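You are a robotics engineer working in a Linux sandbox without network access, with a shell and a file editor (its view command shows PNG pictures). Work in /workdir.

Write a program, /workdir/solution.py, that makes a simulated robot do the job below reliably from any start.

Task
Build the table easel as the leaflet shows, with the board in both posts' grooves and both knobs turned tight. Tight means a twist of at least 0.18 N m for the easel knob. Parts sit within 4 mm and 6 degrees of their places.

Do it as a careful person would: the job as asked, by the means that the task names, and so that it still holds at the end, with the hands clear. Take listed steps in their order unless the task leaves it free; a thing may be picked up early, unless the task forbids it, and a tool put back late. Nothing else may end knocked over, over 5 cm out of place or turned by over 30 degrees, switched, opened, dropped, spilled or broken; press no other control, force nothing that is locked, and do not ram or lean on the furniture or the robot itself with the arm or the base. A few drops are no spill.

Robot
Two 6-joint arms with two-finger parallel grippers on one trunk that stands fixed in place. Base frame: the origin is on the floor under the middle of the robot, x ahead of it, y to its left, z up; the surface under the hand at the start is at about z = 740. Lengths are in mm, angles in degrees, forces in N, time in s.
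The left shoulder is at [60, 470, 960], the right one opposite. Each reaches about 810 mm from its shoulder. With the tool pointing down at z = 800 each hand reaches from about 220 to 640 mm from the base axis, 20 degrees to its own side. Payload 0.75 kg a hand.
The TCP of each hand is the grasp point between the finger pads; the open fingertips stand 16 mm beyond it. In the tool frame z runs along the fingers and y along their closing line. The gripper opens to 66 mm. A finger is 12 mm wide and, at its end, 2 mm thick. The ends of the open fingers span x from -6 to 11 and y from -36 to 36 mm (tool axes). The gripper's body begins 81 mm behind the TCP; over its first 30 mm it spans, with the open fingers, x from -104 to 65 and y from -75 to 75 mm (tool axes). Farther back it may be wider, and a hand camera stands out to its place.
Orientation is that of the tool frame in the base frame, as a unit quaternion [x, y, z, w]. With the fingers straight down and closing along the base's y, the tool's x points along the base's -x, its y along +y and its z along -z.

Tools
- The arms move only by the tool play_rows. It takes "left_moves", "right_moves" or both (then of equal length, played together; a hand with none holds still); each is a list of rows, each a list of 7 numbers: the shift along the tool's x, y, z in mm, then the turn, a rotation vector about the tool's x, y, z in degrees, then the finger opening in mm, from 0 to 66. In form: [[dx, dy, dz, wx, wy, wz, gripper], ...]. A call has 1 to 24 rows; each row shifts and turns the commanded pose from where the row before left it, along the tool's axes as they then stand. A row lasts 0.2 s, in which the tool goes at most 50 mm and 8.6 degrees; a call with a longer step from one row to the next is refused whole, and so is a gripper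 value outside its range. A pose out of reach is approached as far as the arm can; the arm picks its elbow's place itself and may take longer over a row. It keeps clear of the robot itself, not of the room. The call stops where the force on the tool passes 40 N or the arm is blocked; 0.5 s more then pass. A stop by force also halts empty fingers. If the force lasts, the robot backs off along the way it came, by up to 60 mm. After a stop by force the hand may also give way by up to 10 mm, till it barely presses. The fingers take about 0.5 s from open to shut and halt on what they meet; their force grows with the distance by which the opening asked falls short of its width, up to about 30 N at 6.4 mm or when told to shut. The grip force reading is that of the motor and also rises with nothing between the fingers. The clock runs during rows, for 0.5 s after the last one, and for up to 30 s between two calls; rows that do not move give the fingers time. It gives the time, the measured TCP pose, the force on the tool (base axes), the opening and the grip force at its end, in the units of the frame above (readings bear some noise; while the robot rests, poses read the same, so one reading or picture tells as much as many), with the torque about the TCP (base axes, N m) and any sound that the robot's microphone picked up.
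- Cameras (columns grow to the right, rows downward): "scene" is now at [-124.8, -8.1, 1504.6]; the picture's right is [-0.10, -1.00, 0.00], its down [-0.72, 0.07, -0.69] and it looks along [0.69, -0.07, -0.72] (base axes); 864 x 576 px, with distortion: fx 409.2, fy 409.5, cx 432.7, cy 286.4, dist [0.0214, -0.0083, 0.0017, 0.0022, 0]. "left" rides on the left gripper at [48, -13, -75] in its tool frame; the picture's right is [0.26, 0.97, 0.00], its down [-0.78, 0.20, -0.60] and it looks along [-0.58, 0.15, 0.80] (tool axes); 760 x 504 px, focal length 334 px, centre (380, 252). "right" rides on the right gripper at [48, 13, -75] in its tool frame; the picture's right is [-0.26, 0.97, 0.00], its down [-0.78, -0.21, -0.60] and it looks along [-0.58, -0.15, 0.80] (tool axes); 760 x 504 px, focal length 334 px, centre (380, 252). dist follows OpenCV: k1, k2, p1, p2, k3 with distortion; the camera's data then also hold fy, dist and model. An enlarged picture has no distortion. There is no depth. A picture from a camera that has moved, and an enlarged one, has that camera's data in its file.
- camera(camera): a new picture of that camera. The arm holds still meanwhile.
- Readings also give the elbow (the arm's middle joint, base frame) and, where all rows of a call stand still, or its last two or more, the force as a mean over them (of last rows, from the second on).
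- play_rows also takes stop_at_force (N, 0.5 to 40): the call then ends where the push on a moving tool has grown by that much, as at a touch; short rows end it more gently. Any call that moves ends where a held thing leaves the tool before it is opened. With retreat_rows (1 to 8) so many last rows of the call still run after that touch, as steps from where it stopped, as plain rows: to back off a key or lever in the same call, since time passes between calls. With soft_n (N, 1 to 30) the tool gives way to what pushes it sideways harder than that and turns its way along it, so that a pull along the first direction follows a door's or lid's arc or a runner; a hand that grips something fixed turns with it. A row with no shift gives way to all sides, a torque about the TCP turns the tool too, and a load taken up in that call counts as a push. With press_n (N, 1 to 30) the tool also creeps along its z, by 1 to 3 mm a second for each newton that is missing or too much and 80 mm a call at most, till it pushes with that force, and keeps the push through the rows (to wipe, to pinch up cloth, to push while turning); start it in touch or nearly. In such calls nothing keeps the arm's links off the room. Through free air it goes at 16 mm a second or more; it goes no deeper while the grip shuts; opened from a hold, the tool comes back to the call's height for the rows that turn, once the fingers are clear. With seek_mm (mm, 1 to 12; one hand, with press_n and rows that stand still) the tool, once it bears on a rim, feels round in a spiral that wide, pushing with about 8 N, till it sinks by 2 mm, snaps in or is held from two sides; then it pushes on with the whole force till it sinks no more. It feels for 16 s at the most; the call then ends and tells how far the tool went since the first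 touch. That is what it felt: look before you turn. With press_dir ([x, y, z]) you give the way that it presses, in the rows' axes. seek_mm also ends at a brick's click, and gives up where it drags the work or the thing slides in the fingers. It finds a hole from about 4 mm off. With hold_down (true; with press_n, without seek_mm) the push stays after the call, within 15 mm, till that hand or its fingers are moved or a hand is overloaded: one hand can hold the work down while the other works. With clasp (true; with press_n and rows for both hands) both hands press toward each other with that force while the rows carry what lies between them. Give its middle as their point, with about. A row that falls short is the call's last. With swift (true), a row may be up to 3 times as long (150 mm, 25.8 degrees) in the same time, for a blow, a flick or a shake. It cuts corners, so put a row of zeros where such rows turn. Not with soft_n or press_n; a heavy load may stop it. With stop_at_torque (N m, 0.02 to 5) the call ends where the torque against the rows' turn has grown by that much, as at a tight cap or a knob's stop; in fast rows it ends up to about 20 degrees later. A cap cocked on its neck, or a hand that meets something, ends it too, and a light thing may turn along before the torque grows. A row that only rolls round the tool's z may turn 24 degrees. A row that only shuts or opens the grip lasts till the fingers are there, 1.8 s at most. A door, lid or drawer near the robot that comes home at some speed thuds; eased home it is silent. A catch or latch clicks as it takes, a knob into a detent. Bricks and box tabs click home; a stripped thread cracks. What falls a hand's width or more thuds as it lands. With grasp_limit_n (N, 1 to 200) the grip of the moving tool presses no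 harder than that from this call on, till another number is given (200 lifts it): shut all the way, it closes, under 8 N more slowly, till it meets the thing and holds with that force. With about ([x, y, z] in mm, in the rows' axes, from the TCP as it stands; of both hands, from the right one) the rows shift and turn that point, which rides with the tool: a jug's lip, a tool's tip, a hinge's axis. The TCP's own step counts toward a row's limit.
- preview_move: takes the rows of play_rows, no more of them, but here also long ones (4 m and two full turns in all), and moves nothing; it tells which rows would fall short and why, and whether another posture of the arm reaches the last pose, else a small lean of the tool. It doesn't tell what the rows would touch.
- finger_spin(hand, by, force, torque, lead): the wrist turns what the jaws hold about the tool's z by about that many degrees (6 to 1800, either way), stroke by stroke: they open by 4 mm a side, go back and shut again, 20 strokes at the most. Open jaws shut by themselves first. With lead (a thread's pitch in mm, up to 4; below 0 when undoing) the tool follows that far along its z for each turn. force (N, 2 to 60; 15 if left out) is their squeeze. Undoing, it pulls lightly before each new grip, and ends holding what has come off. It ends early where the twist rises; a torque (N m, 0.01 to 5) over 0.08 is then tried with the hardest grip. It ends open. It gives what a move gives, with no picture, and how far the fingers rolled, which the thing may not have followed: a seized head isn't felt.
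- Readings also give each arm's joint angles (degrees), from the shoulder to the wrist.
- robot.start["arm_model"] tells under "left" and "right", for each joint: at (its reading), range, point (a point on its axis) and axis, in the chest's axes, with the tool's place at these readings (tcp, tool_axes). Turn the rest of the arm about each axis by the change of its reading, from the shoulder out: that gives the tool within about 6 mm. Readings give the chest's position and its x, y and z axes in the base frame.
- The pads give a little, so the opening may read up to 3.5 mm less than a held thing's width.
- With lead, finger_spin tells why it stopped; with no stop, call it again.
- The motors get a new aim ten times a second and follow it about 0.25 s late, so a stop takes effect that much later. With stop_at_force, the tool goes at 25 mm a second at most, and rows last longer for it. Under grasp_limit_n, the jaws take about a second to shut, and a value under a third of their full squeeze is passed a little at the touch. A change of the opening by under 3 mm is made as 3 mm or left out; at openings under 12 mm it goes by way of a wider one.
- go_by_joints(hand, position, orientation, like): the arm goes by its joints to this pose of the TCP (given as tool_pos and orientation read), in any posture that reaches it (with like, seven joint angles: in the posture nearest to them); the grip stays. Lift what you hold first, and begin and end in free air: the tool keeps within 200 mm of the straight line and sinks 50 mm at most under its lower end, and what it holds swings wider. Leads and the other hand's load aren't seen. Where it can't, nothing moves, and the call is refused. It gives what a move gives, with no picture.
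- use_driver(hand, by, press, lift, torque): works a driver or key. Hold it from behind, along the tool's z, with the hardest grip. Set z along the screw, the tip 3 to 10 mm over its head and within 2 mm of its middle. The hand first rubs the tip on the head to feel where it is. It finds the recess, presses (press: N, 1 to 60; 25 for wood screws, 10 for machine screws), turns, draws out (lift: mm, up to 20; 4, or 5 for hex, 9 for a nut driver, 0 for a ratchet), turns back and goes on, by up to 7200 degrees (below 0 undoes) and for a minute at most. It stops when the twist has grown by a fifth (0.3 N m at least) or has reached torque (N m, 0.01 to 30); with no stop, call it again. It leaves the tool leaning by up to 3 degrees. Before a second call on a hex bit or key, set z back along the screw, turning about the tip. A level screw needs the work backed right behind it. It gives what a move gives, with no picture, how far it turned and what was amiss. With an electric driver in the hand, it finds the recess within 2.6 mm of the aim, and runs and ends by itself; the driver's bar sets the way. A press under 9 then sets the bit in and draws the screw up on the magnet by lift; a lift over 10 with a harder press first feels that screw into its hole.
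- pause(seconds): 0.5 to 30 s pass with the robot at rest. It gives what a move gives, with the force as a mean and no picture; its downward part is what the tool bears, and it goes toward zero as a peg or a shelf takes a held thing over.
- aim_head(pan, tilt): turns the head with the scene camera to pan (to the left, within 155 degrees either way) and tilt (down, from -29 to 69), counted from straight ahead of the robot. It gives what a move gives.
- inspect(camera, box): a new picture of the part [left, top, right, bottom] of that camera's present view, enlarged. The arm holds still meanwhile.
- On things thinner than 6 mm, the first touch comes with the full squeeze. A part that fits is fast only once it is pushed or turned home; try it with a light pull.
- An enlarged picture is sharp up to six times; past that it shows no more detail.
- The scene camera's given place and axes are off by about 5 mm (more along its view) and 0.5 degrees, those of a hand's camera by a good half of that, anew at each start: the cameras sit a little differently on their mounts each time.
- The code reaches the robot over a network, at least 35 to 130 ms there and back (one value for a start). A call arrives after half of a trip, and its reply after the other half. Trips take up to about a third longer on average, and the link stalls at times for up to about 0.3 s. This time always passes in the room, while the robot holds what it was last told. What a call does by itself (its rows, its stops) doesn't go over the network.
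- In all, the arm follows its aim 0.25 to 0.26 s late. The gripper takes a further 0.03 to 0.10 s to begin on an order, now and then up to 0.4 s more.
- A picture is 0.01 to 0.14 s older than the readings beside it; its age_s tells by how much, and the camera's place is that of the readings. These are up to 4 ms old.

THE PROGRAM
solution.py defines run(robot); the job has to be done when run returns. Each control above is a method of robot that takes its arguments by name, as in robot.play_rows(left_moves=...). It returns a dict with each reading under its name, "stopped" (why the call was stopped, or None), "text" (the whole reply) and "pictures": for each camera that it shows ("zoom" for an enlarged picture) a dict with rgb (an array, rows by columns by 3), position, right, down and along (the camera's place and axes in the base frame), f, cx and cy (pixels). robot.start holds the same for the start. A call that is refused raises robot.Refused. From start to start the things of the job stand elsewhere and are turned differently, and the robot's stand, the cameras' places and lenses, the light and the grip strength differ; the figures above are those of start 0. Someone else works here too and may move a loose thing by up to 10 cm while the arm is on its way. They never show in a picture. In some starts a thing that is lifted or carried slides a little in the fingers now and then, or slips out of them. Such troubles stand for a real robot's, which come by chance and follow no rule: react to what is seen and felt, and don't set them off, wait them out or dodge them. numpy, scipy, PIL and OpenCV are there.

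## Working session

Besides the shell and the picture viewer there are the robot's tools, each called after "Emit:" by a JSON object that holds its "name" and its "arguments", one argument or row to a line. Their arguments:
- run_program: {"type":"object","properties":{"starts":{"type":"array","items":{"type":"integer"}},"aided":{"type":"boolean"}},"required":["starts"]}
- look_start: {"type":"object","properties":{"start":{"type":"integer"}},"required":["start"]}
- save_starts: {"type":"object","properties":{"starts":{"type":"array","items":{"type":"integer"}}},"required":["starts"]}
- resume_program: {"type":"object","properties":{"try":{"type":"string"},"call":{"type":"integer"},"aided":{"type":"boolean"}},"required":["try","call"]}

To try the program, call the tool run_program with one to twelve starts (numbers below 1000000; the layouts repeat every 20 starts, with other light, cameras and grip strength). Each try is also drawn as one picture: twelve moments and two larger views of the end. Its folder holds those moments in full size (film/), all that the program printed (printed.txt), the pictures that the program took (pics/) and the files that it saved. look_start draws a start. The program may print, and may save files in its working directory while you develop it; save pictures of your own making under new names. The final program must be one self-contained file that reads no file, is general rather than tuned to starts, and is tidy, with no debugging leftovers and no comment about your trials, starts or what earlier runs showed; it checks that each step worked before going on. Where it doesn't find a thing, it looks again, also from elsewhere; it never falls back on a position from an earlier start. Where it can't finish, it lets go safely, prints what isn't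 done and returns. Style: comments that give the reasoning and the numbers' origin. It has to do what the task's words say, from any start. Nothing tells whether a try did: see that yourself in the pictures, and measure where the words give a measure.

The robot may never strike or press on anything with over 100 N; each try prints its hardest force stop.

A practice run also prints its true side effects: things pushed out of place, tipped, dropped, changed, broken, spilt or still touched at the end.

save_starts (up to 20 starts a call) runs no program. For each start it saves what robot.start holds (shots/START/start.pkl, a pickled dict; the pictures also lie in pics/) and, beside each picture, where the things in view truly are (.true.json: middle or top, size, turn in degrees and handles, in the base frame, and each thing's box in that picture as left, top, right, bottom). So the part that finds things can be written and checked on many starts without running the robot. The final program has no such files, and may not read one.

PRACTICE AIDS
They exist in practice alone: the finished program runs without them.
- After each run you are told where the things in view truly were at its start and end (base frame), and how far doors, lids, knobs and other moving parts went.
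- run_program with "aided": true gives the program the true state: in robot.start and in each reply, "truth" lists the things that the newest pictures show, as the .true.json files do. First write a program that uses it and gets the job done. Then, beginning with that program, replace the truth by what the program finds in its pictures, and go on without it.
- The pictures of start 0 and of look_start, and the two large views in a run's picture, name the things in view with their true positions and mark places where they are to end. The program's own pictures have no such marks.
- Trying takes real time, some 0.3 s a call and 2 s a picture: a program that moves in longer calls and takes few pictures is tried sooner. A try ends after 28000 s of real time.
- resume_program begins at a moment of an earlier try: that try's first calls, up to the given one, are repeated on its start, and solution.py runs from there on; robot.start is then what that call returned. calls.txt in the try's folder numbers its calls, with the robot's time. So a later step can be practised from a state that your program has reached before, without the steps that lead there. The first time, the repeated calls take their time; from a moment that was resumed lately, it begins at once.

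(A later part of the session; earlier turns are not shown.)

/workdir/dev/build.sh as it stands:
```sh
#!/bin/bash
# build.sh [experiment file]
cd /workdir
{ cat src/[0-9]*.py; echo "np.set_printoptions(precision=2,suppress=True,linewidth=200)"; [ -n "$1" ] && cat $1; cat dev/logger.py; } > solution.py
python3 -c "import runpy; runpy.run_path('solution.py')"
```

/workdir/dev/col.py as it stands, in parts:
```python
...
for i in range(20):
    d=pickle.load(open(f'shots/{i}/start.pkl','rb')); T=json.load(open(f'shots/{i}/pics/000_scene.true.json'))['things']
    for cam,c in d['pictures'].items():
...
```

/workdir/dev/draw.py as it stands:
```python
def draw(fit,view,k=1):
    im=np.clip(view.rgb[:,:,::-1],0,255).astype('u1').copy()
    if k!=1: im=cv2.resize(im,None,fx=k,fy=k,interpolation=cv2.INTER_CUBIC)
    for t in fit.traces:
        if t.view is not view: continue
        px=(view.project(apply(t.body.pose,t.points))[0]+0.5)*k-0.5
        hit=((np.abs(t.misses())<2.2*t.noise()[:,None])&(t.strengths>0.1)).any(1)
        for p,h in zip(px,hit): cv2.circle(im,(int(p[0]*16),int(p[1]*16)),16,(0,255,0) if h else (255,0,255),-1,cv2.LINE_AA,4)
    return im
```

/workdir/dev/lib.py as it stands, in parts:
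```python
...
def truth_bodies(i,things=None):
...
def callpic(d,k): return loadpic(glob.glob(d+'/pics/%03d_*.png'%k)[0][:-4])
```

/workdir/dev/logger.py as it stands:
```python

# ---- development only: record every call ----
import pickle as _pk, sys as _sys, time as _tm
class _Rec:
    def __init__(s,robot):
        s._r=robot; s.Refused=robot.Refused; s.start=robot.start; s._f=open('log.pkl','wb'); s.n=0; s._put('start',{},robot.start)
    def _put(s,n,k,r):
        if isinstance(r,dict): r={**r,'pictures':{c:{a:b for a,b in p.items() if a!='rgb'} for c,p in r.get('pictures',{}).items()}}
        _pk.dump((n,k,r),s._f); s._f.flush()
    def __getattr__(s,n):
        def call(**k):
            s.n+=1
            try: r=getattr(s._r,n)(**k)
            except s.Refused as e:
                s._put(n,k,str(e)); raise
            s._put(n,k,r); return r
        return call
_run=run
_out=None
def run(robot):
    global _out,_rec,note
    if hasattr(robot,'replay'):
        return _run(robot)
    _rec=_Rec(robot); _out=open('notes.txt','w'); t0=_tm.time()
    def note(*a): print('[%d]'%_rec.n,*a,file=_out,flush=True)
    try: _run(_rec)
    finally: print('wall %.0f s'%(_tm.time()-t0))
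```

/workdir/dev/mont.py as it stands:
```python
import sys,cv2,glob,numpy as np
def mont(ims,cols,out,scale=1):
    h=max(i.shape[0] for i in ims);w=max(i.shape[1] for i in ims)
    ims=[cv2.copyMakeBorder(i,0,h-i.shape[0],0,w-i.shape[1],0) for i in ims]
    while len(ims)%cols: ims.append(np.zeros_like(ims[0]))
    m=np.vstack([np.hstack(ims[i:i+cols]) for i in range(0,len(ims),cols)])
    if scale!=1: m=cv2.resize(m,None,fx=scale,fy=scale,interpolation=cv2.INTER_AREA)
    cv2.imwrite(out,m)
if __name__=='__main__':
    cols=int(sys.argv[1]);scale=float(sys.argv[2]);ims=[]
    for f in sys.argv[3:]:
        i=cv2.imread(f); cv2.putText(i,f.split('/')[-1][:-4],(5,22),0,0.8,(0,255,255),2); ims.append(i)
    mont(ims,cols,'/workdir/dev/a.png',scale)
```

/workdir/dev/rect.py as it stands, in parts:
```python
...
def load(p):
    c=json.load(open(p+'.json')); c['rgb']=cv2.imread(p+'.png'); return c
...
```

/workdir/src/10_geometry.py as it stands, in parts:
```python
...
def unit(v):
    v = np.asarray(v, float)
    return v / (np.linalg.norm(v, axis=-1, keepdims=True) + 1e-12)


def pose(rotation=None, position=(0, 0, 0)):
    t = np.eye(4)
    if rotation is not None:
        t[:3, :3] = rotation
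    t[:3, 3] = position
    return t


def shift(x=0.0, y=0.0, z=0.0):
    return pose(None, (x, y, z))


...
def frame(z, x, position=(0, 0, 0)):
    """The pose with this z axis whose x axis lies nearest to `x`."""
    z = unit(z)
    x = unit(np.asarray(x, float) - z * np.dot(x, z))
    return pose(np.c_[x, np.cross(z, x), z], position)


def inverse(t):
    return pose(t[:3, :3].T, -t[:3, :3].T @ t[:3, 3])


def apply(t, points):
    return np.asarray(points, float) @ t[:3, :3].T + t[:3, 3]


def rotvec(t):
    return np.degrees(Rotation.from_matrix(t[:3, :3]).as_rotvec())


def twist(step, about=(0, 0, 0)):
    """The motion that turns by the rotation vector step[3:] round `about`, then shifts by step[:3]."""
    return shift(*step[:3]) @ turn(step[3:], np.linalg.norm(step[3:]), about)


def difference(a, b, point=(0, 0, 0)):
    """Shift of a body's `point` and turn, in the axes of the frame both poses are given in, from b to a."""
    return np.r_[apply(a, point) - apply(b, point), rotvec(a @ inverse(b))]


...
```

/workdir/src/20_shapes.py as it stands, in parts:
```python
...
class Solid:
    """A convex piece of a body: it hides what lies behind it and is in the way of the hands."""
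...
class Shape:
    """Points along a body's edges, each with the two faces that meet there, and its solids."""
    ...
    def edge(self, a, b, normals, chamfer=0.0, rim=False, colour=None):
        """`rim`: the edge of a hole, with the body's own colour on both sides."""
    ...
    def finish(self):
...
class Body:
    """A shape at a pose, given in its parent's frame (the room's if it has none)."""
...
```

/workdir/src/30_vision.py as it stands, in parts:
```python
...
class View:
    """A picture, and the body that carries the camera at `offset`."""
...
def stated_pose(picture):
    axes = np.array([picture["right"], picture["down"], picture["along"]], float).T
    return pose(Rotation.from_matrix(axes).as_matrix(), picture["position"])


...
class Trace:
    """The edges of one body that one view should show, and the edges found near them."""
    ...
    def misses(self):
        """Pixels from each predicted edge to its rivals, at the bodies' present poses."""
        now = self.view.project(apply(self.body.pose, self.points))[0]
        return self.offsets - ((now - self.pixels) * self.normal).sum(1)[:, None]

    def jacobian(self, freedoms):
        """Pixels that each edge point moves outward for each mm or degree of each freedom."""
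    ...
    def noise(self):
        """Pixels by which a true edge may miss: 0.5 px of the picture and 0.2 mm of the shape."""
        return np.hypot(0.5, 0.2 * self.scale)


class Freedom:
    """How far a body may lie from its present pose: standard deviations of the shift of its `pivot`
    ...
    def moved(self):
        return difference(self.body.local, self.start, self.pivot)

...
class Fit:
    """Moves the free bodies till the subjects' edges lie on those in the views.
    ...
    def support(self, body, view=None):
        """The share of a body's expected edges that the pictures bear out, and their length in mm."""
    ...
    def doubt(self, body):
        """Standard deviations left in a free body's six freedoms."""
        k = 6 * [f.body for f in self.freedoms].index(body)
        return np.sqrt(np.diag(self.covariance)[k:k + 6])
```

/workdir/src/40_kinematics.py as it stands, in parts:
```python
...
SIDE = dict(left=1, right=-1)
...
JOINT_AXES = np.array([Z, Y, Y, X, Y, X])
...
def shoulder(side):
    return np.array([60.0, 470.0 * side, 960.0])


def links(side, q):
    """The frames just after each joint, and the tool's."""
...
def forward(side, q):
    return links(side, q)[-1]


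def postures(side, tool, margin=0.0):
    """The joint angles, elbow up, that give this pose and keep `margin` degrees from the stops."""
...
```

View /workdir/dev/a.png

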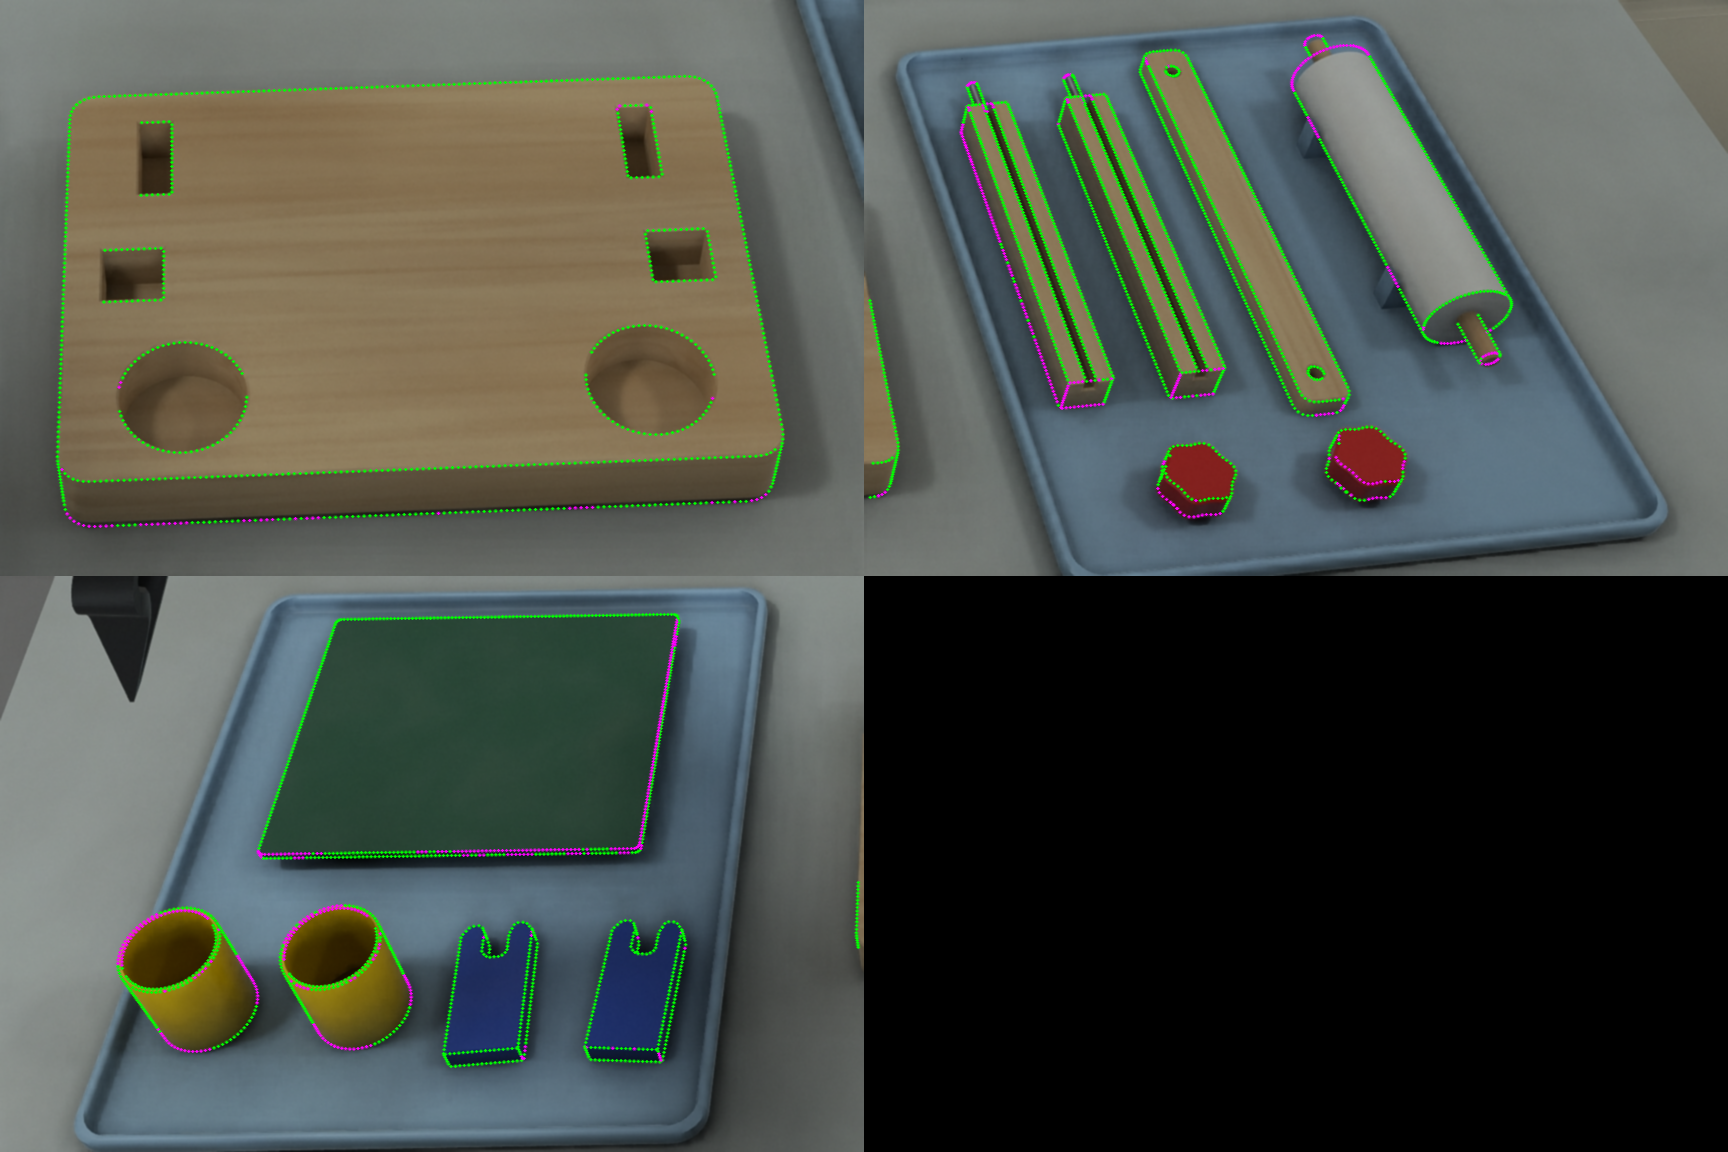

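```bash
cd /workdir; ls -la . | head -30; ls -la runs/007_start0 runs/007_start0/pics | head -30; wc runs/007_start0/printed.txt; tail -12 runs/007_start0/solution.py; grep -c _Rec runs/007_start0/solution.py; tail -3 runs/007_start0/calls.txt
```

```text
total 64
drwxr-xr-x  8 agent agent  4096 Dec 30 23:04 .
drwxr-xr-x 22 root  root   4096 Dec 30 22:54 ..
drwxr-xr-x  2 agent agent  4096 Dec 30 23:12 dev
drwxr-xr-x  2 agent agent  4096 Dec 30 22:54 pics
drwxr-xr-x 10 agent agent  4096 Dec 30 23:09 runs
drwxr-xr-x 22 agent agent  4096 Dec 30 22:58 shots
-rw-r--r--  1 agent agent 30526 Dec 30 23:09 solution.py
drwxr-xr-x  2 agent agent  4096 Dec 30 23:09 src
drwxr-xr-x  3 agent agent  4096 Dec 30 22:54 start0
runs/007_start0:
total 1316
drwxr-xr-x  4 agent agent    4096 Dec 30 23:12 .
drwxr-xr-x 10 agent agent    4096 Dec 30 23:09 ..
-rw-r--r--  1 agent agent    3165 Jan  1  1970 calls.txt
drwxr-xr-x  2 agent agent    4096 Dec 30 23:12 film
-rw-r--r--  1 agent agent 1293527 Jan  1  1970 film.png
drwxr-xr-x  2 agent agent    4096 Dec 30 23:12 pics
-rw-r--r--  1 agent agent       0 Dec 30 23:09 printed.txt
-rw-r--r--  1 agent agent   30526 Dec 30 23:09 solution.py

runs/007_start0/pics:
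total 38952
drwxr-xr-x 2 agent agent   4096 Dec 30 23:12 .
drwxr-xr-x 4 agent agent   4096 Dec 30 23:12 ..
-rw-r--r-- 1 agent agent    196 Jan  1  1970 000_left.json
-rw-r--r-- 1 agent agent 429543 Jan  1  1970 000_left.png
-rw-r--r-- 1 agent agent    198 Jan  1  1970 000_right.json
-rw-r--r-- 1 agent agent 584249 Jan  1  1970 000_right.png
-rw-r--r-- 1 agent agent    274 Jan  1  1970 000_scene.json
-rw-r--r-- 1 agent agent 560069 Jan  1  1970 000_scene.png
-rw-r--r-- 1 agent agent    260 Jan  1  1970 005_scene.json
-rw-r--r-- 1 agent agent 548426 Jan  1  1970 005_scene.png
-rw-r--r-- 1 agent agent    186 Jan  1  1970 006_zoom.json
-rw-r--r-- 1 agent agent 488314 Jan  1  1970 006_zoom.png
-rw-r--r-- 1 agent agent    186 Jan  1  1970 007_zoom.json
-rw-r--r-- 1 agent agent 517036 Jan  1  1970 007_zoom.png
-rw-r--r-- 1 agent agent    187 Jan  1  1970 008_zoom.json
-rw-r--r-- 1 agent agent 544744 Jan  1  1970 008_zoom.png
-rw-r--r-- 1 agent agent    196 Jan  1  1970 010_left.json
0 0 0 runs/007_start0/printed.txt
            s._put(n,k,r); return r
        return call
_run=run
_out=None
def run(robot):
    global _out,_rec,note
    if hasattr(robot,'replay'):
        return _run(robot)
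    _rec=_Rec(robot); _out=open('notes.txt','w'); t0=_tm.time()
    def note(*a): print('[%d]'%_rec.n,*a,file=_out,flush=True)
    try: _run(_rec)
    finally: print('wall %.0f s'%(_tm.time()-t0))
2
151 183.2 s go_by_joints
152 183.3 s camera
153 185.1 s go_by_joints
```

```bash
cd /workdir; sed -i "s/if hasattr(robot,'replay'):/if type(robot).__name__=='Replay':/" dev/logger.py; cat > dev/t2.py <<'EOF'
exec(open('/workdir/dev/lib.py').read())
def tool(r,h): return pose(Rotation.from_quat(r[h+'_orientation']).as_matrix(),r[h+'_tool_pos'])
out={}
for st in (0,2,9):
    d=f'runs/007_start{st}'; B=truth_bodies(st); head=Body('head'); s0=pickle.load(open(f'shots/{st}/start.pkl','rb'))
    V=[View(p,head,stated_pose(p)) for p in (callpic(d,k) for k in (6,7,8))]
    S=[b for b in B if b.name not in('knob',)]
    f=Fit(V,S,[Freedom(head,5,0.5,V[0].pose[:3,3])]+[Freedom(b,(1,1,0),(0,0,1) ,b.shape.middle) for b in S])
    print(st,f.freedoms[0].moved())
    D=[];ims=[]
    for fn in sorted(glob.glob(d+'/pics/*t.png'))[2:]:
            k=int(fn.split('/')[-1][:3]); h=fn.split('_')[-1][:-4]
            M=inverse(tool(s0,h))@stated_pose(s0['pictures'][h])
            p=callpic(d,k); cam=Body('cam',None,stated_pose(p)); v=View(p,cam); T=stated_pose(p)@inverse(M)
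            best=None
            for tr in range(6):
                cam.local=stated_pose(p)
                if tr: cam.local=twist(np.r_[0,0,0,np.random.randn(3)*2.5],cam.local[:3,3])@cam.local
                f=Fit([v],S,[Freedom(cam,6,3)],spreads=(1,0.7,0.5,0.35,0.25,0.15,0.1,0.05,0))
                sup=sum(f.support(b)[1] for b in S); tot=sum(t.lengths.sum() for t in f.traces)
                if best is None or sup/tot>best[0]: best=(sup/tot,cam.local,f.doubt(cam),draw(f,v))
                if sup/tot>0.5: break
            D.append(dict(h=h,k=k,q=postures(SIDE[h],T)[0],tool=T,M=M,stated=stated_pose(p),true=best[1],sup=best[0],doubt=best[2],tr=tr))
            ims.append(best[3])
    out[st]=D
    print(np.percentile([x['sup'] for x in D],[0,10,50,90]),np.bincount([x['tr'] for x in D]))
    if st==0: mont(ims[::12],3,'dev/a.png',0.7)
pickle.dump(out,open('dev/cal.pkl','wb'))
for x in out[0][::6]: print(x['h'],x['q'].round(),difference(x['true'],x['stated']),x['doubt'][[0,3]])
EOF
time python3 dev/t2.py
```

```text
0 [ 6.74 -7.12  3.54  0.46  0.12 -0.05]
[0.39 0.5  0.73 0.83] [64  0  0  0  0  8]
2 [ 3.64 -7.58  2.49 -0.37  0.45 -0.15]
[0.15 0.47 0.74 0.89] [63  0  0  0  0  9]
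9 [-0.03  1.56 -1.33 -0.42  0.44  0.75]
[0.25 0.47 0.69 0.85] [58  1  0  0  0 13]
left [-43.  25.  83.  -3.  80.  10.] [ 2.97 -0.2  -1.15  1.93  0.78 -0.55] [0.3  0.02]
left [ -52.    5.  120.   22.   30. -147.] [ 7.32 -1.99 -6.17  2.36  0.32  0.06] [0.32 0.09]
left [-47.  10.  94.  -0.  68.  52.] [ 2.99 -0.01 -1.67  1.77  0.67 -0.41] [0.34 0.02]
left [-37.  50.  51. -39. 104.  17.] [-0.05 -1.34 -1.52  1.59  0.76 -1.55] [0.26 0.02]
left [ -50.   37.   49.    6.   69. -165.] [ 3.38 -1.18 -6.38  2.02  0.51  0.12] [0.5  0.03]
left [-36.  39.  66. -17.  55. 143.] [-0.47 -2.52 -5.72  1.58  0.95 -0.94] [0.3  0.02]
right [ 20.   3.  96.   1.  87. -73.] [ 7.26 -0.85  1.26 -2.59  0.65  6.65] [0.45 0.02]
right [  65.   41.   75.  -54.   63. -141.] [-0.81  5.8  -1.55 -6.67 -1.48  4.44] [0.2  0.02]
right [ 29.  24.  84.   0.  74. 151.] [-1.98  3.84 -3.55 -3.01  0.55  7.04] [0.43 0.04]
right [ 37.  -1. 127. -59.  48. -98.] [ 8.12  8.69  3.12 -6.63  1.01  5.08] [0.54 0.07]
right [19. 25. 93. 36. 58. 97.] [-5.56  3.86 -4.75 -2.03 -1.78  7.33] [0.24 0.04]
right [ 46.   1. 100.  -0.  82.  65.] [ 2.74 -8.2  -1.16 -2.89 -0.03  6.85] [0.43 0.04]
real	2m38.704s
user	2m40.388s
sys	0m0.551s
```

View /workdir/dev/a.png

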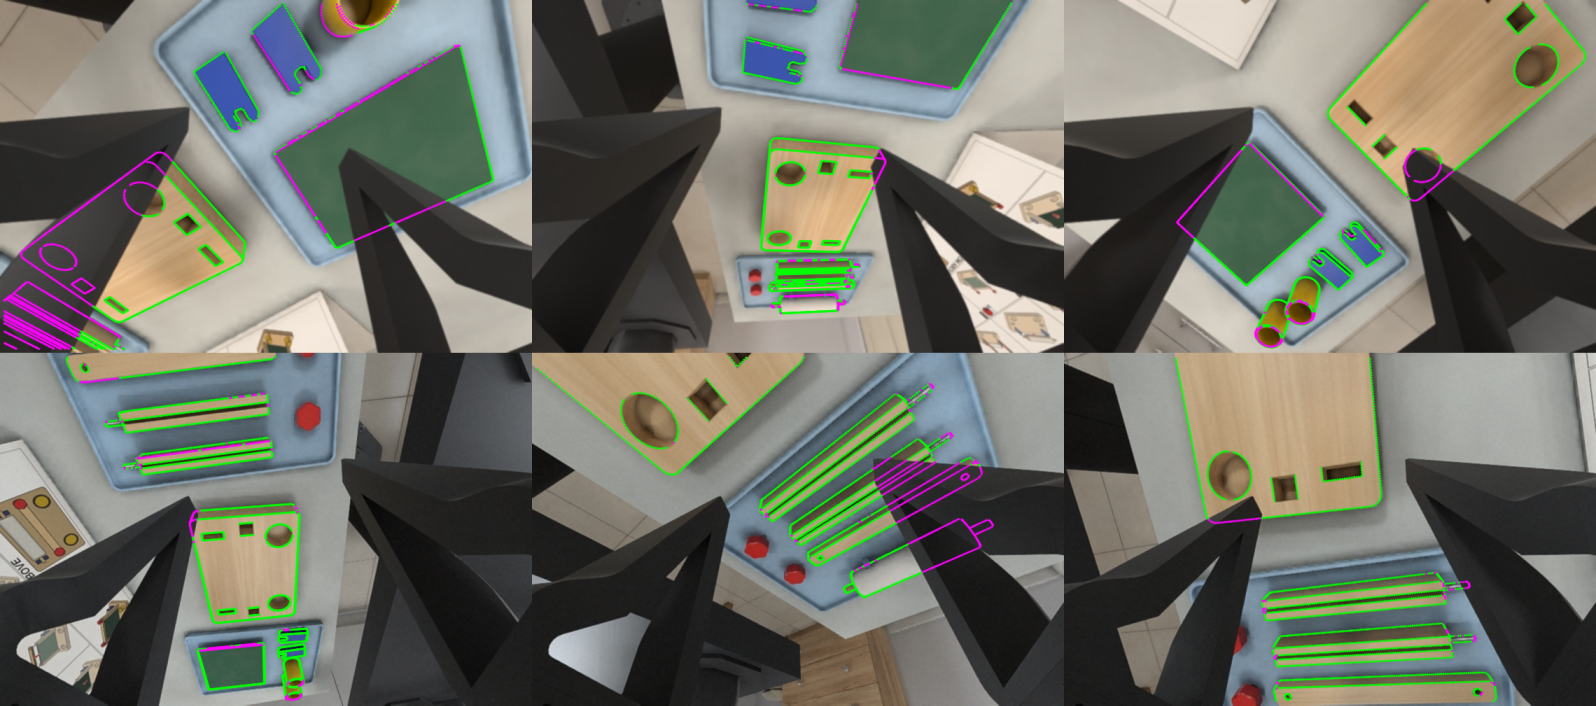

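```bash
cd /workdir; cat > dev/t3.py <<'EOF'
exec(open('/workdir/dev/lib.py').read())
out=pickle.load(open('dev/cal.pkl','rb'))
def grav(side,q):
    F=links(side,q)
    ms=[(1,0.8,[30,0,200]),(2,0.32,[110,0,0]),(3,0.4,[270,0,0]),(4,0.12,[330-300,0,0]),(5,0.65,[110,0,15])]
    tau=np.zeros(6)
    for j in range(6):
        ax=F[j][:3,:3]@JOINT_AXES[j]
        for k,m,c in ms:
            if k>=j: tau[j]+=np.cross(apply(F[k],c)-F[j][:3,3],[0,0,-9.81*m])@ax/1000
    return tau
def fit(D,side,use):
    tau=[grav(side,x['q']) for x in D]
    names={'off':6,'mount':6,'base':6,'grav':6,'sign':6,'dir':6,'tcp':3,'gain':6}
    sig={'off':4,'mount':[3,3,3,.4,.4,.4],'base':[3,3,2,.2,.2,.4],'grav':2,'sign':1,'dir':1,'tcp':10,'gain':3}
    S=np.concatenate([np.broadcast_to(sig[n],names[n]) for n in use])
    def unpack(p):
        P={n:np.zeros(k) for n,k in names.items()};i=0
        for n in use: P[n]=p[i:i+names[n]];i+=names[n]
        return P
    def res(p):
        P=unpack(p); r=[]
        for i,(x,t) in enumerate(zip(D,tau)):
            dr=np.sign(x['q']-D[i-1]['q']) if i else 0
            q=x['q']+P['off']+P['grav']*t+P['sign']*np.tanh(t/0.05)+P['dir']*dr+P['gain']*x['q']/100
            T=twist(P['base'],shoulder(side))@forward(side,q)@shift(*P['tcp'])@x['M']@twist(P['mount'])
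            r.append(difference(x['true'],T))
        return np.array(r)
    s=least_squares(lambda p:np.r_[(res(p)/[.6,.6,.6,.15,.15,.15]).ravel(),p/S],np.zeros(len(S)),loss='soft_l1',max_nfev=12)
    return unpack(s.x),res(s.x)
for st,DD in out.items():
    for h in('left','right'):
        D=[x for x in DD if x['h']==h]; side=SIDE[h]
        for use in (['off','mount','base'],['off','mount','base','tcp'],['off','mount','base','tcp','grav','sign','dir']):
            P,r=fit(D,side,use)
            print(st,h,len(use),'rms',1.48*np.median(np.abs(r),0))
        for n in use: print('    ',n,P[n])
EOF
time python3 dev/t3.py
```

```text
0 left 3 rms [0.68 0.59 0.47 0.13 0.09 0.08]
0 left 4 rms [0.67 0.59 0.47 0.13 0.09 0.08]
0 left 7 rms [0.99 0.89 1.16 0.16 0.18 0.1 ]
     off [-0.09  0.5  -0.56  0.98  2.15 -0.18]
     mount [-0.5  -0.53  0.92 -0.1  -0.    0.14]
     base [ 1.81 -0.76  0.36  0.13  0.28 -0.05]
     tcp [-0.25 -0.46  1.07]
     grav [-0.   -0.05 -0.01 -0.29 -0.33  0.03]
     sign [ 0.    0.43 -0.5   0.   -0.03  0.04]
     dir [-0.03  0.05  0.04 -0.02 -0.   -0.01]
0 right 3 rms [0.66 0.52 0.6  0.09 0.16 0.1 ]
0 right 4 rms [0.62 0.48 0.63 0.08 0.16 0.1 ]
0 right 7 rms [0.96 1.33 0.55 0.2  0.14 0.08]
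     off [ 0.29  0.39 -0.21 -2.7   1.77 -3.43]
     mount [-0.94  0.58 -0.26  0.18  1.35 -1.91]
     base [ 1.9   0.24  0.84 -0.21  0.26  0.19]
     tcp [-0.06 -0.99 -0.56]
     grav [-0.   -0.03 -0.13 -0.23 -0.21 -0.01]
     sign [-0.    0.37 -0.2  -0.07  0.08 -0.11]
     dir [-0.05 -0.05  0.03  0.01  0.05  0.04]
2 left 3 rms [0.53 1.   0.52 0.12 0.12 0.09]
2 left 4 rms [0.6  0.72 0.39 0.13 0.12 0.11]
2 left 7 rms [1.19 2.96 1.17 0.22 0.24 0.14]
     off [-0.45 -0.55  0.12  0.71 -2.1  -1.78]
     mount [-0.41 -0.07 -0.31  0.23  0.63 -1.22]
     base [-0.57  0.01 -0.08 -0.05 -0.55 -0.42]
     tcp [ 0.13 -0.46 -0.21]
     grav [-0.    0.04  0.23  0.1   0.   -0.01]
     sign [ 0.   -0.54  0.12 -0.02  0.04 -0.15]
     dir [ 0.06  0.02 -0.03 -0.07 -0.01  0.03]
2 right 3 rms [0.69 0.37 0.31 0.11 0.15 0.09]
2 right 4 rms [0.7  0.37 0.32 0.11 0.15 0.09]
2 right 7 rms [0.65 0.63 0.55 0.11 0.17 0.11]
     off [ 0.48 -0.17  0.22 -1.49 -1.92 -1.15]
     mount [-0.14  0.13  1.16  0.15  0.28 -0.84]
     base [-0.74 -0.11 -0.64 -0.17 -0.09  0.36]
     tcp [-0.74 -0.35  0.86]
     grav [ 0.    0.02  0.04  0.03  0.   -0.01]
     sign [-0.   -0.16  0.21 -0.04 -0.09 -0.08]
     dir [ 0.   -0.01 -0.03  0.01 -0.02 -0.01]
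9 left 3 rms [0.65 0.75 0.59 0.1  0.12 0.1 ]
9 left 4 rms [0.6  0.71 0.62 0.11 0.14 0.11]
9 left 7 rms [0.67 0.5  0.37 0.1  0.11 0.08]
     off [-0.68  0.72 -0.61  3.35  2.41 -1.18]
     mount [ 0.91  0.66 -1.56 -0.08  0.35 -0.64]
     base [ 5.02 -2.55  1.99  0.35  0.1  -0.17]
     tcp [ 0.64  0.81 -1.71]
     grav [-0.   -0.07  0.07  0.18 -0.34  0.03]
     sign [-0.    0.51 -0.43 -0.05  0.03 -0.02]
     dir [-0.02 -0.   -0.   -0.06 -0.01 -0.04]
9 right 3 rms [0.65 0.38 0.46 0.1  0.18 0.11]
9 right 4 rms [0.56 0.32 0.45 0.1  0.18 0.1 ]
9 right 7 rms [1.65 0.94 2.61 0.39 0.25 0.15]
     off [-0.81 -0.35 -0.01  5.15 -2.05 -1.79]
     mount [-1.12 -0.74  0.54 -0.05  0.41 -0.44]
     base [-1.6  -1.15 -0.71  0.5  -0.81 -0.65]
     tcp [ 0.56 -1.02  0.88]
     grav [ 0.    0.05  0.39 -0.    0.2   0.02]
     sign [-0.   -0.33 -0.    0.18 -0.07  0.18]
     dir [ 0.03 -0.12 -0.18 -0.06 -0.02 -0.01]
real	0m42.564s
user	0m48.618s
sys	0m0.056s
```

```bash
cd /workdir; cat > dev/dims.py <<'EOF'
from scipy.spatial import cKDTree
def matched(t):
    m=t.misses(); b=t.strengths*np.exp(-0.5*(m/(2.5*t.noise()[:,None]))**2); k=b.argmax(1); i=np.arange(len(k))
    ok=b[i,k]>0.08
    return ok,t.pixels+t.normal*t.offsets[i,k][:,None],m[i,k]
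def dimstep(fits,bodyof,make,p,sig,p0=None):
    """one Gauss-Newton step on shape parameters; make(p,body)->shape"""
    H=np.diag(1/np.array(sig,float)**2); g=np.zeros(len(p)) if p0 is None else H@(p0-p)
    cache={}
    for f in fits:
        A=[];Bm=[];R=[];W=[]
        for t in f.traces:
            ok,px,m=matched(t)
            if ok.sum()<3: continue
            Js=np.zeros((ok.sum(),len(p)))
            if bodyof(t.body):
                old=t.body.shape
                def resid(q,key):
                    kk=(key,t.body.name)
                    if kk not in cache: cache[kk]=make(q,t.body)
                    t.body.shape=cache[kk]; u=Trace(t.view,t.body,[])
                    _,j=cKDTree(np.c_[u.points,3*u.normal]).query(np.c_[t.points[ok],3*t.normal[ok]])
                    return ((px[ok]-u.pixels[j])*u.normal[j]).sum(1)
                r0=resid(p,-1)
                for k in range(len(p)):
                    q=p.copy();q[k]+=0.1; Js[:,k]=np.clip((r0-resid(q,k))/0.1,-2*t.scale[ok],2*t.scale[ok])
                t.body.shape=old
            A.append(t.jacobian(f.freedoms)[ok]);Bm.append(Js);R.append(m[ok]);W.append((t.lengths/10/t.noise()**2)[ok]/(1+(m/t.noise()/2)[ok]**2))
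        if not A: continue
        A=np.vstack(A);Bm=np.vstack(Bm);R=np.concatenate(R);W=np.concatenate(W)
        s=np.concatenate([x.sigma for x in f.freedoms]); mv=np.concatenate([x.moved() for x in f.freedoms])
        Haa=A.T@(A*W[:,None])+np.diag(s**-2.);Hab=A.T@(Bm*W[:,None]);ga=A.T@(W*R)-mv/s**2
        K=np.linalg.solve(Haa,Hab).T
        H+=Bm.T@(Bm*W[:,None])-K@Hab; g+=Bm.T@(W*R)-K@ga
    return p+np.linalg.solve(H,g),np.sqrt(np.diag(np.linalg.inv(H)))
EOF
cat > dev/t4.py <<'EOF'
exec(open('/workdir/dev/lib.py').read()); exec(open('/workdir/dev/dims.py').read())
def tool(r,h): return pose(Rotation.from_quat(r[h+'_orientation']).as_matrix(),r[h+'_tool_pos'])
def finger(p,s):
    xa,xb,th,xa1,xb1,yi,yo,zt=p
    tip=np.array([(xa,0,zt),(xa,th,zt),(xb,th,zt),(xb,0,zt)])*(1,s,1); root=np.array([(xa1,yi,-14),(xa1,yo,-14),(xb1,yo,-14),(xb1,yi,-14)])*(1,s,1)
    sh=Shape('black'); mid=np.r_[tip,root].mean(0); N=[]
    for k in range(4):
        n=unit(np.cross(tip[(k+1)%4]-tip[k],root[k]-tip[k])); N.append(n*np.sign(n@(tip[k]-mid)))
    for k in range(4):
        sh.edge(tip[k],tip[(k+1)%4],[N[k],Z]); sh.edge(tip[k],root[k],[N[k],N[k-1]])
    sh.solids=[Solid(np.r_[tip,root])]; sh.finish(); sh.sharp[:]=False
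    return sh
p=np.array([6,-5,2,15,-16,3.5,15,16.]);p0=p.copy()
S=[pickle.load(open(f'shots/{i}/start.pkl','rb')) for i in range(20)]
for it in range(4):
    fits=[];ims=[];mv=[]
    FS={s:finger(p,s) for s in(1,-1)}
    for s0 in S:
        for h in('left','right'):
            M=inverse(tool(s0,h))@stated_pose(s0['pictures'][h]); cam=Body('c',None,M); v=View(s0['pictures'][h],cam)
            F=[Body(s,FS[s],shift(0,33*s,0)) for s in(1,-1)]
            f=Fit([v],F,[Freedom(cam,2.5,0.3)]); fits.append(f); mv.append(np.r_[f.freedoms[0].moved(),M[:3,3],f.support(F[0])[0],f.support(F[1])[0]]); ims.append(draw(f,v)[100:400,150:650])
    p,sd=dimstep(fits,lambda b:True,lambda q,b:finger(q,b.name),p,[2,2,1,3,3,2,3,0.01],p0)
    print(p,sd)
mv=np.array(mv)
for k in(0,1): print(mv[k::2].mean(0),'\n',mv[k::2].std(0))
print(mv[:,-2:].min(0)); print(mv[[0,1,4,5,18,19]])
mont(ims[:6],3,'dev/a.png')
EOF
time python3 dev/t4.py
```

```text
[  8.18  -1.75   3.5   16.07 -12.74   3.12  13.38  16.  ] [0.4  0.39 0.54 0.51 0.52 0.19 1.79 0.01]
[  8.24  -1.48   2.65  14.67 -11.89   2.82  14.75  16.  ] [0.39 0.39 0.3  0.45 0.51 0.18 0.88 0.01]
[  8.48  -1.45   1.88  14.67 -11.75   2.75  14.45  16.  ] [0.39 0.39 0.24 0.44 0.49 0.17 0.79 0.01]
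[  8.5   -1.45   1.81  14.66 -11.74   2.74  14.47  16.  ] [0.39 0.39 0.25 0.44 0.49 0.16 0.79 0.01]
[  0.3    0.49   0.14   0.03   0.01  -0.08  48.02 -13.03 -74.38   0.99   1.  ] 
 [2.66 1.4  3.17 0.07 0.05 0.11 0.76 0.9  0.17 0.02 0.  ]
[ -0.91   0.    -0.64   0.01  -0.03  -0.01  48.45  12.82 -73.68   1.     0.98] 
 [1.75 1.78 2.33 0.08 0.05 0.13 0.66 0.71 0.2  0.01 0.07]
[0.94 0.67]
[[ -0.61  -0.25   3.98   0.12  -0.02  -0.16  47.44 -13.2  -74.15   0.98   1.  ]
 [ -1.04  -0.05  -1.47   0.16   0.01  -0.32  49.21  12.6  -73.78   1.     1.  ]
 [  2.61  -0.62  -5.36   0.03   0.02  -0.07  47.54 -12.94 -74.59   1.     1.  ]
 [ -2.51  -0.41   2.77   0.03   0.03  -0.02  49.33  12.6  -73.73   1.     1.  ]
 [  1.06   0.99  -2.67   0.1   -0.02  -0.26  48.27 -11.4  -74.48   0.94   1.  ]
 [  0.78  -0.77   1.84   0.05   0.01  -0.06  47.76  11.86 -73.46   1.     0.67]]
real	0m5.243s
user	0m5.030s
sys	0m0.339s
```

View /workdir/dev/a.png

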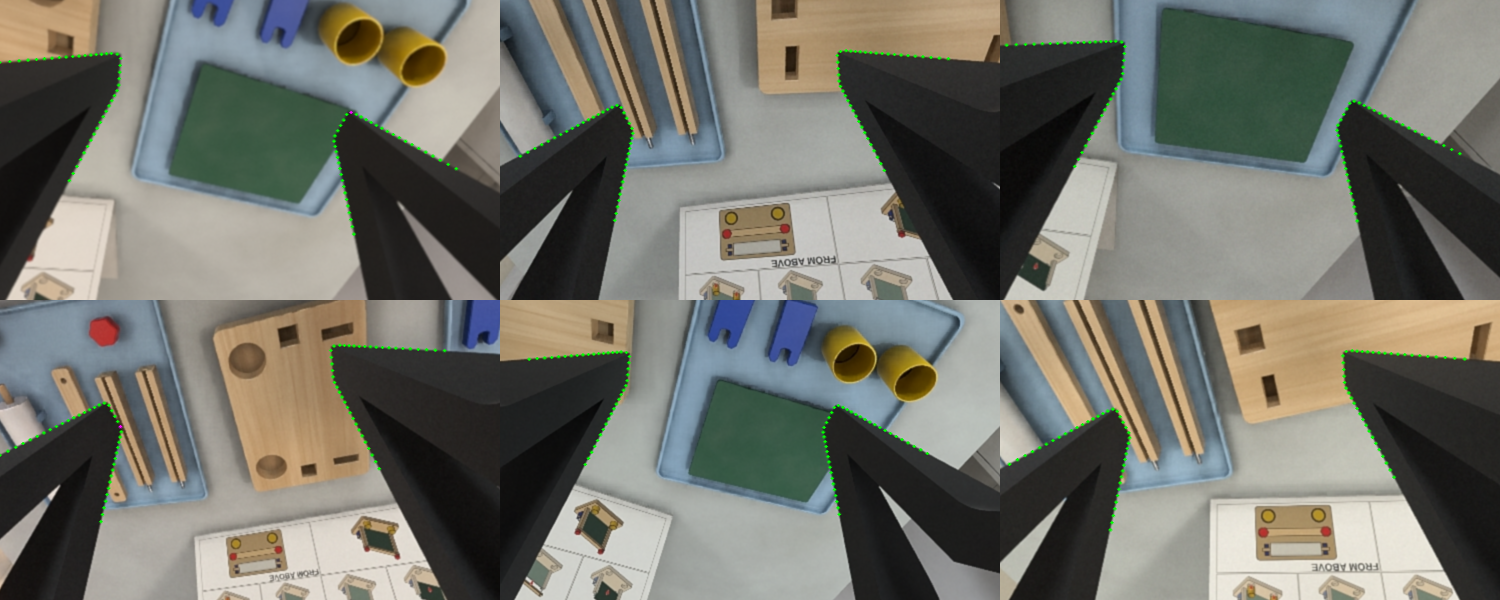

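```bash
cd /workdir; cat > dev/t3.py <<'EOF'
exec(open('/workdir/dev/lib.py').read())
out=pickle.load(open('dev/cal.pkl','rb'))
def grav(side,q):
    F=links(side,q)
    ms=[(1,0.8,[30,0,200]),(2,0.32,[110,0,0]),(3,0.4,[270,0,0]),(4,0.12,[330-300,0,0]),(5,0.65,[110,0,15])]
    tau=np.zeros(6)
    for j in range(6):
        ax=F[j][:3,:3]@JOINT_AXES[j]
        for k,m,c in ms:
            if k>=j: tau[j]+=np.cross(apply(F[k],c)-F[j][:3,3],[0,0,-9.81*m])@ax/1000
    return tau
FM={(0,'left'):[-0.61,-0.25,3.98],(0,'right'):[-1.04,-0.05,-1.47],(2,'left'):[2.61,-0.62,-5.36],(2,'right'):[-2.51,-0.41,2.77],(9,'left'):[1.06,0.99,-2.67],(9,'right'):[0.78,-0.77,1.84]}
def fit(D,side,use):
    tau=[grav(side,x['q']) for x in D]
    names={'off':6,'mrot':3,'base':6,'grav':6,'sign':6,'dir':6,'tcp':3,'gain':6}
    sig={'off':4,'mrot':.4,'base':[3,3,2,.2,.2,.4],'grav':1,'sign':.5,'dir':.5,'tcp':10,'gain':3}
    S=np.concatenate([np.broadcast_to(sig[n],names[n]) for n in use])
    def unpack(p):
        P={n:np.zeros(k) for n,k in names.items()};i=0
        for n in use: P[n]=p[i:i+names[n]];i+=names[n]
        return P
    def res(p):
        P=unpack(p); r=[]
        for i,(x,t) in enumerate(zip(D,tau)):
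            dr=np.sign(x['q']-D[i-1]['q']) if i else 0
            q=x['q']+P['off']+P['grav']*t+P['sign']*np.tanh(t/0.05)+P['dir']*dr+P['gain']*x['q']/100
            T=twist(P['base'],shoulder(side))@forward(side,q)@shift(*P['tcp'])@x['M']@twist(np.r_[0,0,0,P['mrot']])
            r.append(difference(x['true'],T))
        return np.array(r)
    p=np.zeros(len(S)); n=np.array([.5,.5,.5,.12,.12,.12])
    for it in range(5):
        r=(res(p)/n); J=np.array([((res(p+e*1e-3)/n)-r).ravel()/1e-3 for e in np.eye(len(p))]).T
        w=np.repeat(1/(1+((r**2).mean(1)/4 if it else 0*r[:,0])),6)
        p=p-np.linalg.solve(J.T@(J*w[:,None])+np.diag(S**-2.),J.T@(w*r.ravel())+p/S**2)
    return unpack(p),res(p)
for st,DD in out.items():
    for h in('left','right'):
        D=[x for x in DD if x['h']==h]; side=SIDE[h]
        for use in (['off','mrot','base','tcp'],['off','mrot','base','tcp','grav'],['off','mrot','base','tcp','grav','sign','dir']):
            P,r=fit(D,side,use)
            print(st,h,len(use),'rms',1.48*np.median(np.abs(r),0),'tcp',P['tcp'],'finger',FM[st,h])
        print('    ',*[f'{n} {P[n]}' for n in use if n!='tcp'])
EOF
time python3 dev/t3.py
```

```text
0 left 4 rms [0.66 0.59 0.49 0.13 0.09 0.08] tcp [-0.75 -0.94  3.27] finger [-0.61, -0.25, 3.98]
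0 left 5 rms [0.63 0.56 0.52 0.11 0.11 0.08] tcp [-0.72 -0.99  3.05] finger [-0.61, -0.25, 3.98]
0 left 7 rms [0.65 0.6  0.5  0.1  0.11 0.08] tcp [-0.71 -1.    3.  ] finger [-0.61, -0.25, 3.98]
     off [-0.35  0.55 -0.47  1.04  2.06 -0.29] mrot [-0.12  0.04  0.03] base [ 4.18 -0.59  0.5  -0.    0.2  -0.  ] grav [ 0.   -0.01 -0.07 -0.21 -0.38  0.05] sign [ 0.    0.01 -0.01  0.03  0.01 -0.02] dir [-0.01  0.01  0.01 -0.   -0.01 -0.02]
0 right 4 rms [0.7  0.38 0.62 0.08 0.17 0.1 ] tcp [-0.82 -0.22 -0.79] finger [-1.04, -0.05, -1.47]
0 right 5 rms [0.77 0.32 0.61 0.12 0.15 0.1 ] tcp [-0.82 -0.23 -0.79] finger [-1.04, -0.05, -1.47]
0 right 7 rms [0.67 0.32 0.38 0.13 0.14 0.11] tcp [-0.84 -0.24 -0.72] finger [-1.04, -0.05, -1.47]
     off [ 0.89  0.04  0.5  -2.56  1.47 -5.34] mrot [ 0.22  0.09 -0.  ] base [ 7.86  0.37  1.4  -0.04 -0.2   0.01] grav [ 0.    0.03 -0.05  0.06 -0.05 -0.01] sign [ 0.    0.    0.01  0.03  0.01 -0.08] dir [ 0.01 -0.05 -0.01  0.02  0.02  0.01]
2 left 4 rms [0.64 0.68 0.44 0.11 0.11 0.1 ] tcp [ 1.92 -0.7  -6.16] finger [2.61, -0.62, -5.36]
2 left 5 rms [0.71 0.68 0.45 0.1  0.12 0.1 ] tcp [ 1.93 -0.72 -6.23] finger [2.61, -0.62, -5.36]
2 left 7 rms [0.61 0.67 0.4  0.11 0.13 0.09] tcp [ 1.94 -0.74 -6.31] finger [2.61, -0.62, -5.36]
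     off [-0.27  0.44 -0.45  1.1  -2.26 -2.57] mrot [ 0.19 -0.11 -0.11] base [-9.09 -0.86  1.51  0.09  0.14 -0.  ] grav [ 0.   -0.02  0.03 -0.11 -0.4  -0.03] sign [ 0.    0.01 -0.01 -0.01  0.04 -0.01] dir [-0.02  0.01  0.   -0.03 -0.01 -0.02]
2 right 4 rms [0.68 0.33 0.31 0.11 0.15 0.09] tcp [-2.12 -0.07  3.8 ] finger [-2.51, -0.41, 2.77]
2 right 5 rms [0.68 0.37 0.28 0.09 0.15 0.08] tcp [-2.1  -0.07  3.63] finger [-2.51, -0.41, 2.77]
2 right 7 rms [0.72 0.36 0.29 0.08 0.14 0.09] tcp [-2.09 -0.08  3.61] finger [-2.51, -0.41, 2.77]
     off [ 0.59 -0.19  0.33 -1.62 -1.82 -2.16] mrot [ 0.16 -0.27 -0.23] base [-3.39  0.8   0.91 -0.12  0.04  0.01] grav [ 0.    0.01 -0.03 -0.06 -0.12 -0.04] sign [ 0.   -0.    0.01 -0.01 -0.01 -0.03] dir [-0.   -0.01 -0.01  0.   -0.02 -0.01]
9 left 4 rms [0.61 0.37 0.31 0.09 0.14 0.09] tcp [ 1.26  2.19 -3.06] finger [1.06, 0.99, -2.67]
9 left 5 rms [0.59 0.4  0.35 0.07 0.14 0.09] tcp [ 1.23  2.14 -2.93] finger [1.06, 0.99, -2.67]
9 left 7 rms [0.58 0.4  0.36 0.07 0.14 0.08] tcp [ 1.25  2.17 -2.92] finger [1.06, 0.99, -2.67]
     off [-0.99  0.58 -0.31  3.33  2.4  -2.03] mrot [-0.07 -0.1  -0.1 ] base [ 7.57 -3.07  1.27  0.31 -0.01 -0.01] grav [ 0.   -0.03  0.    0.35 -0.3   0.11] sign [ 0.    0.01 -0.   -0.05  0.03 -0.05] dir [-0.01 -0.   -0.01 -0.06 -0.01 -0.05]
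9 right 4 rms [0.8  0.38 0.58 0.1  0.18 0.11] tcp [ 0.38 -1.64  3.62] finger [0.78, -0.77, 1.84]
9 right 5 rms [0.78 0.37 0.55 0.09 0.17 0.1 ] tcp [ 0.36 -1.65  3.78] finger [0.78, -0.77, 1.84]
9 right 7 rms [0.8  0.39 0.63 0.07 0.17 0.09] tcp [ 0.36 -1.62  3.78] finger [0.78, -0.77, 1.84]
     off [-1.34  0.3   0.18  4.72 -1.88 -2.13] mrot [-0.2   0.06  0.02] base [-5.78 -4.81  3.45  0.19 -0.14 -0.01] grav [ 0.   -0.   -0.04 -0.15  0.07 -0.01] sign [ 0.    0.    0.    0.03 -0.02  0.07] dir [ 0.01 -0.01 -0.03 -0.04 -0.06 -0.01]
real	0m19.513s
user	0m19.634s
sys	0m0.040s
```

```bash
cd /workdir; cat > dev/e2.py <<'EOF'
def run(robot):
    rng=np.random.default_rng(2); D=[]
    def rd(r,h):
        s=-SIDE[h]; q=np.array(r[h+'_joint angles'])[[0,1,3,4,5,6]]*[s,1,1,s,1,s]
        T=pose(Rotation.from_quat(r[h+'_orientation']).as_matrix(),r[h+'_tool_pos'])
        return q,T
    for h in ('right','left'):
        side=SIDE[h]; s=-side
        for T in (frame(-Z,-X,(380,100*side,900)),frame([0,-side,-1],[0,side,0],(380,-80*side,900)),frame([-.7,0,-1],[1,0,0],(450,260*side,880)),frame([1,0,-1],[0,1,0],(430,250*side,900))):
            Q=postures(side,T,3)
            if not Q: note('no',T); continue
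            q=Q[0]
            robot.go_by_joints(hand=h,position=T[:3,3].tolist(),orientation=Rotation.from_matrix(T[:3,:3]).as_quat().tolist(),like=[float(v) for v in [q[0]*s,q[1],0,q[2],q[3]*s,q[4],q[5]*s]])
            cmd=T; q0=q.copy()
            for k in range(22):
                if k in (8,9,14): dq=np.zeros(6)
                else: dq=rng.normal(0,1.2,6)-0.4*(q-q0)
                qn=q+dq; rows=[]; n=1 if k%2 else 4
                for i in range(n):
                    N=forward(side,q+dq*(i+1)/n); d=inverse(cmd)@N; rows.append([*d[:3,3].tolist(),*rotvec(d).tolist(),66]); cmd=N
                q=qn
                r=robot.play_rows(**{h+'_moves':rows})
                D.append((h,k,q.copy(),*rd(r,h),r[h+'_wrist_force'],r[h+'_moment'],r['time_s'],r['stopped']))
        T=frame(-Z,-X,(250,520*side,1050)); robot.go_by_joints(hand=h,position=T[:3,3].tolist(),orientation=[0,1,0,0])
    _pk.dump(D,open('fr.pkl','wb'))
EOF
dev/build.sh dev/e2.py
```

```text
(no output)
```

Emit:
{"name": "run_program", "arguments": {
  "starts": [0]
}}

```text
start 0: the program ran to its end; ended at 216 s after 186 calls; force stops 0; side effects: none; picture: runs/008_start0/film.png
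truly, at the start (base frame, mm): easel base middle [418.0, -96.0, 755.0], turned -93.0 degrees; roll fork middle [348.0, 205.0, 750.0], turned -91.0 degrees; grooved post middle [462.0, -314.0, 755.0], turned -51.0 degrees; water cup middle [355.0, 338.0, 771.0], turned -95.0 degrees; roll fork middle [342.0, 137.0, 750.0], turned -98.0 degrees; grooved post middle [462.0, -368.0, 755.0], turned -51.0 degrees; water cup middle [349.0, 266.0, 771.0], turned -95.0 degrees; easel board middle [501.0, 225.0, 758.0], turned -95.0 degrees; easel rail middle [462.0, -426.0, 750.0], turned 1.0 degrees; paper roll middle [458.0, -504.0, 767.0], turned 1.0 degrees; easel knob middle [309.0, -349.0, 754.0], turned 91.0 degrees; easel knob middle [310.0, -429.0, 754.0], turned 91.0 degrees; easel tray middle [441.0, 230.0, 748.0], turned -95.0 degrees; easel tray middle [432.0, -418.0, 752.0], turned -89.0 degrees; leaflet middle [758.0, -142.0, 873.0], turned -85.0 degrees
truly, at the end (base frame, mm): easel base middle [418.0, -96.0, 755.0], turned -93.0 degrees; roll fork middle [348.0, 205.0, 750.0], turned -91.0 degrees; grooved post middle [462.0, -314.0, 755.0], turned -51.0 degrees; water cup middle [355.0, 338.0, 771.0], turned -95.0 degrees; roll fork middle [342.0, 137.0, 750.0], turned -98.0 degrees; grooved post middle [462.0, -368.0, 755.0], turned -51.0 degrees; water cup middle [349.0, 266.0, 771.0], turned -95.0 degrees; easel board middle [501.0, 225.0, 758.0], turned -95.0 degrees; easel rail middle [462.0, -426.0, 750.0], turned 1.0 degrees; paper roll middle [458.0, -504.0, 767.0], turned 1.0 degrees; easel knob middle [309.0, -349.0, 754.0], turned 91.0 degrees; easel knob middle [310.0, -429.0, 754.0], turned 91.0 degrees; easel tray middle [432.0,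 -418.0, 752.0], turned -89.0 degrees
wall 124 s
```

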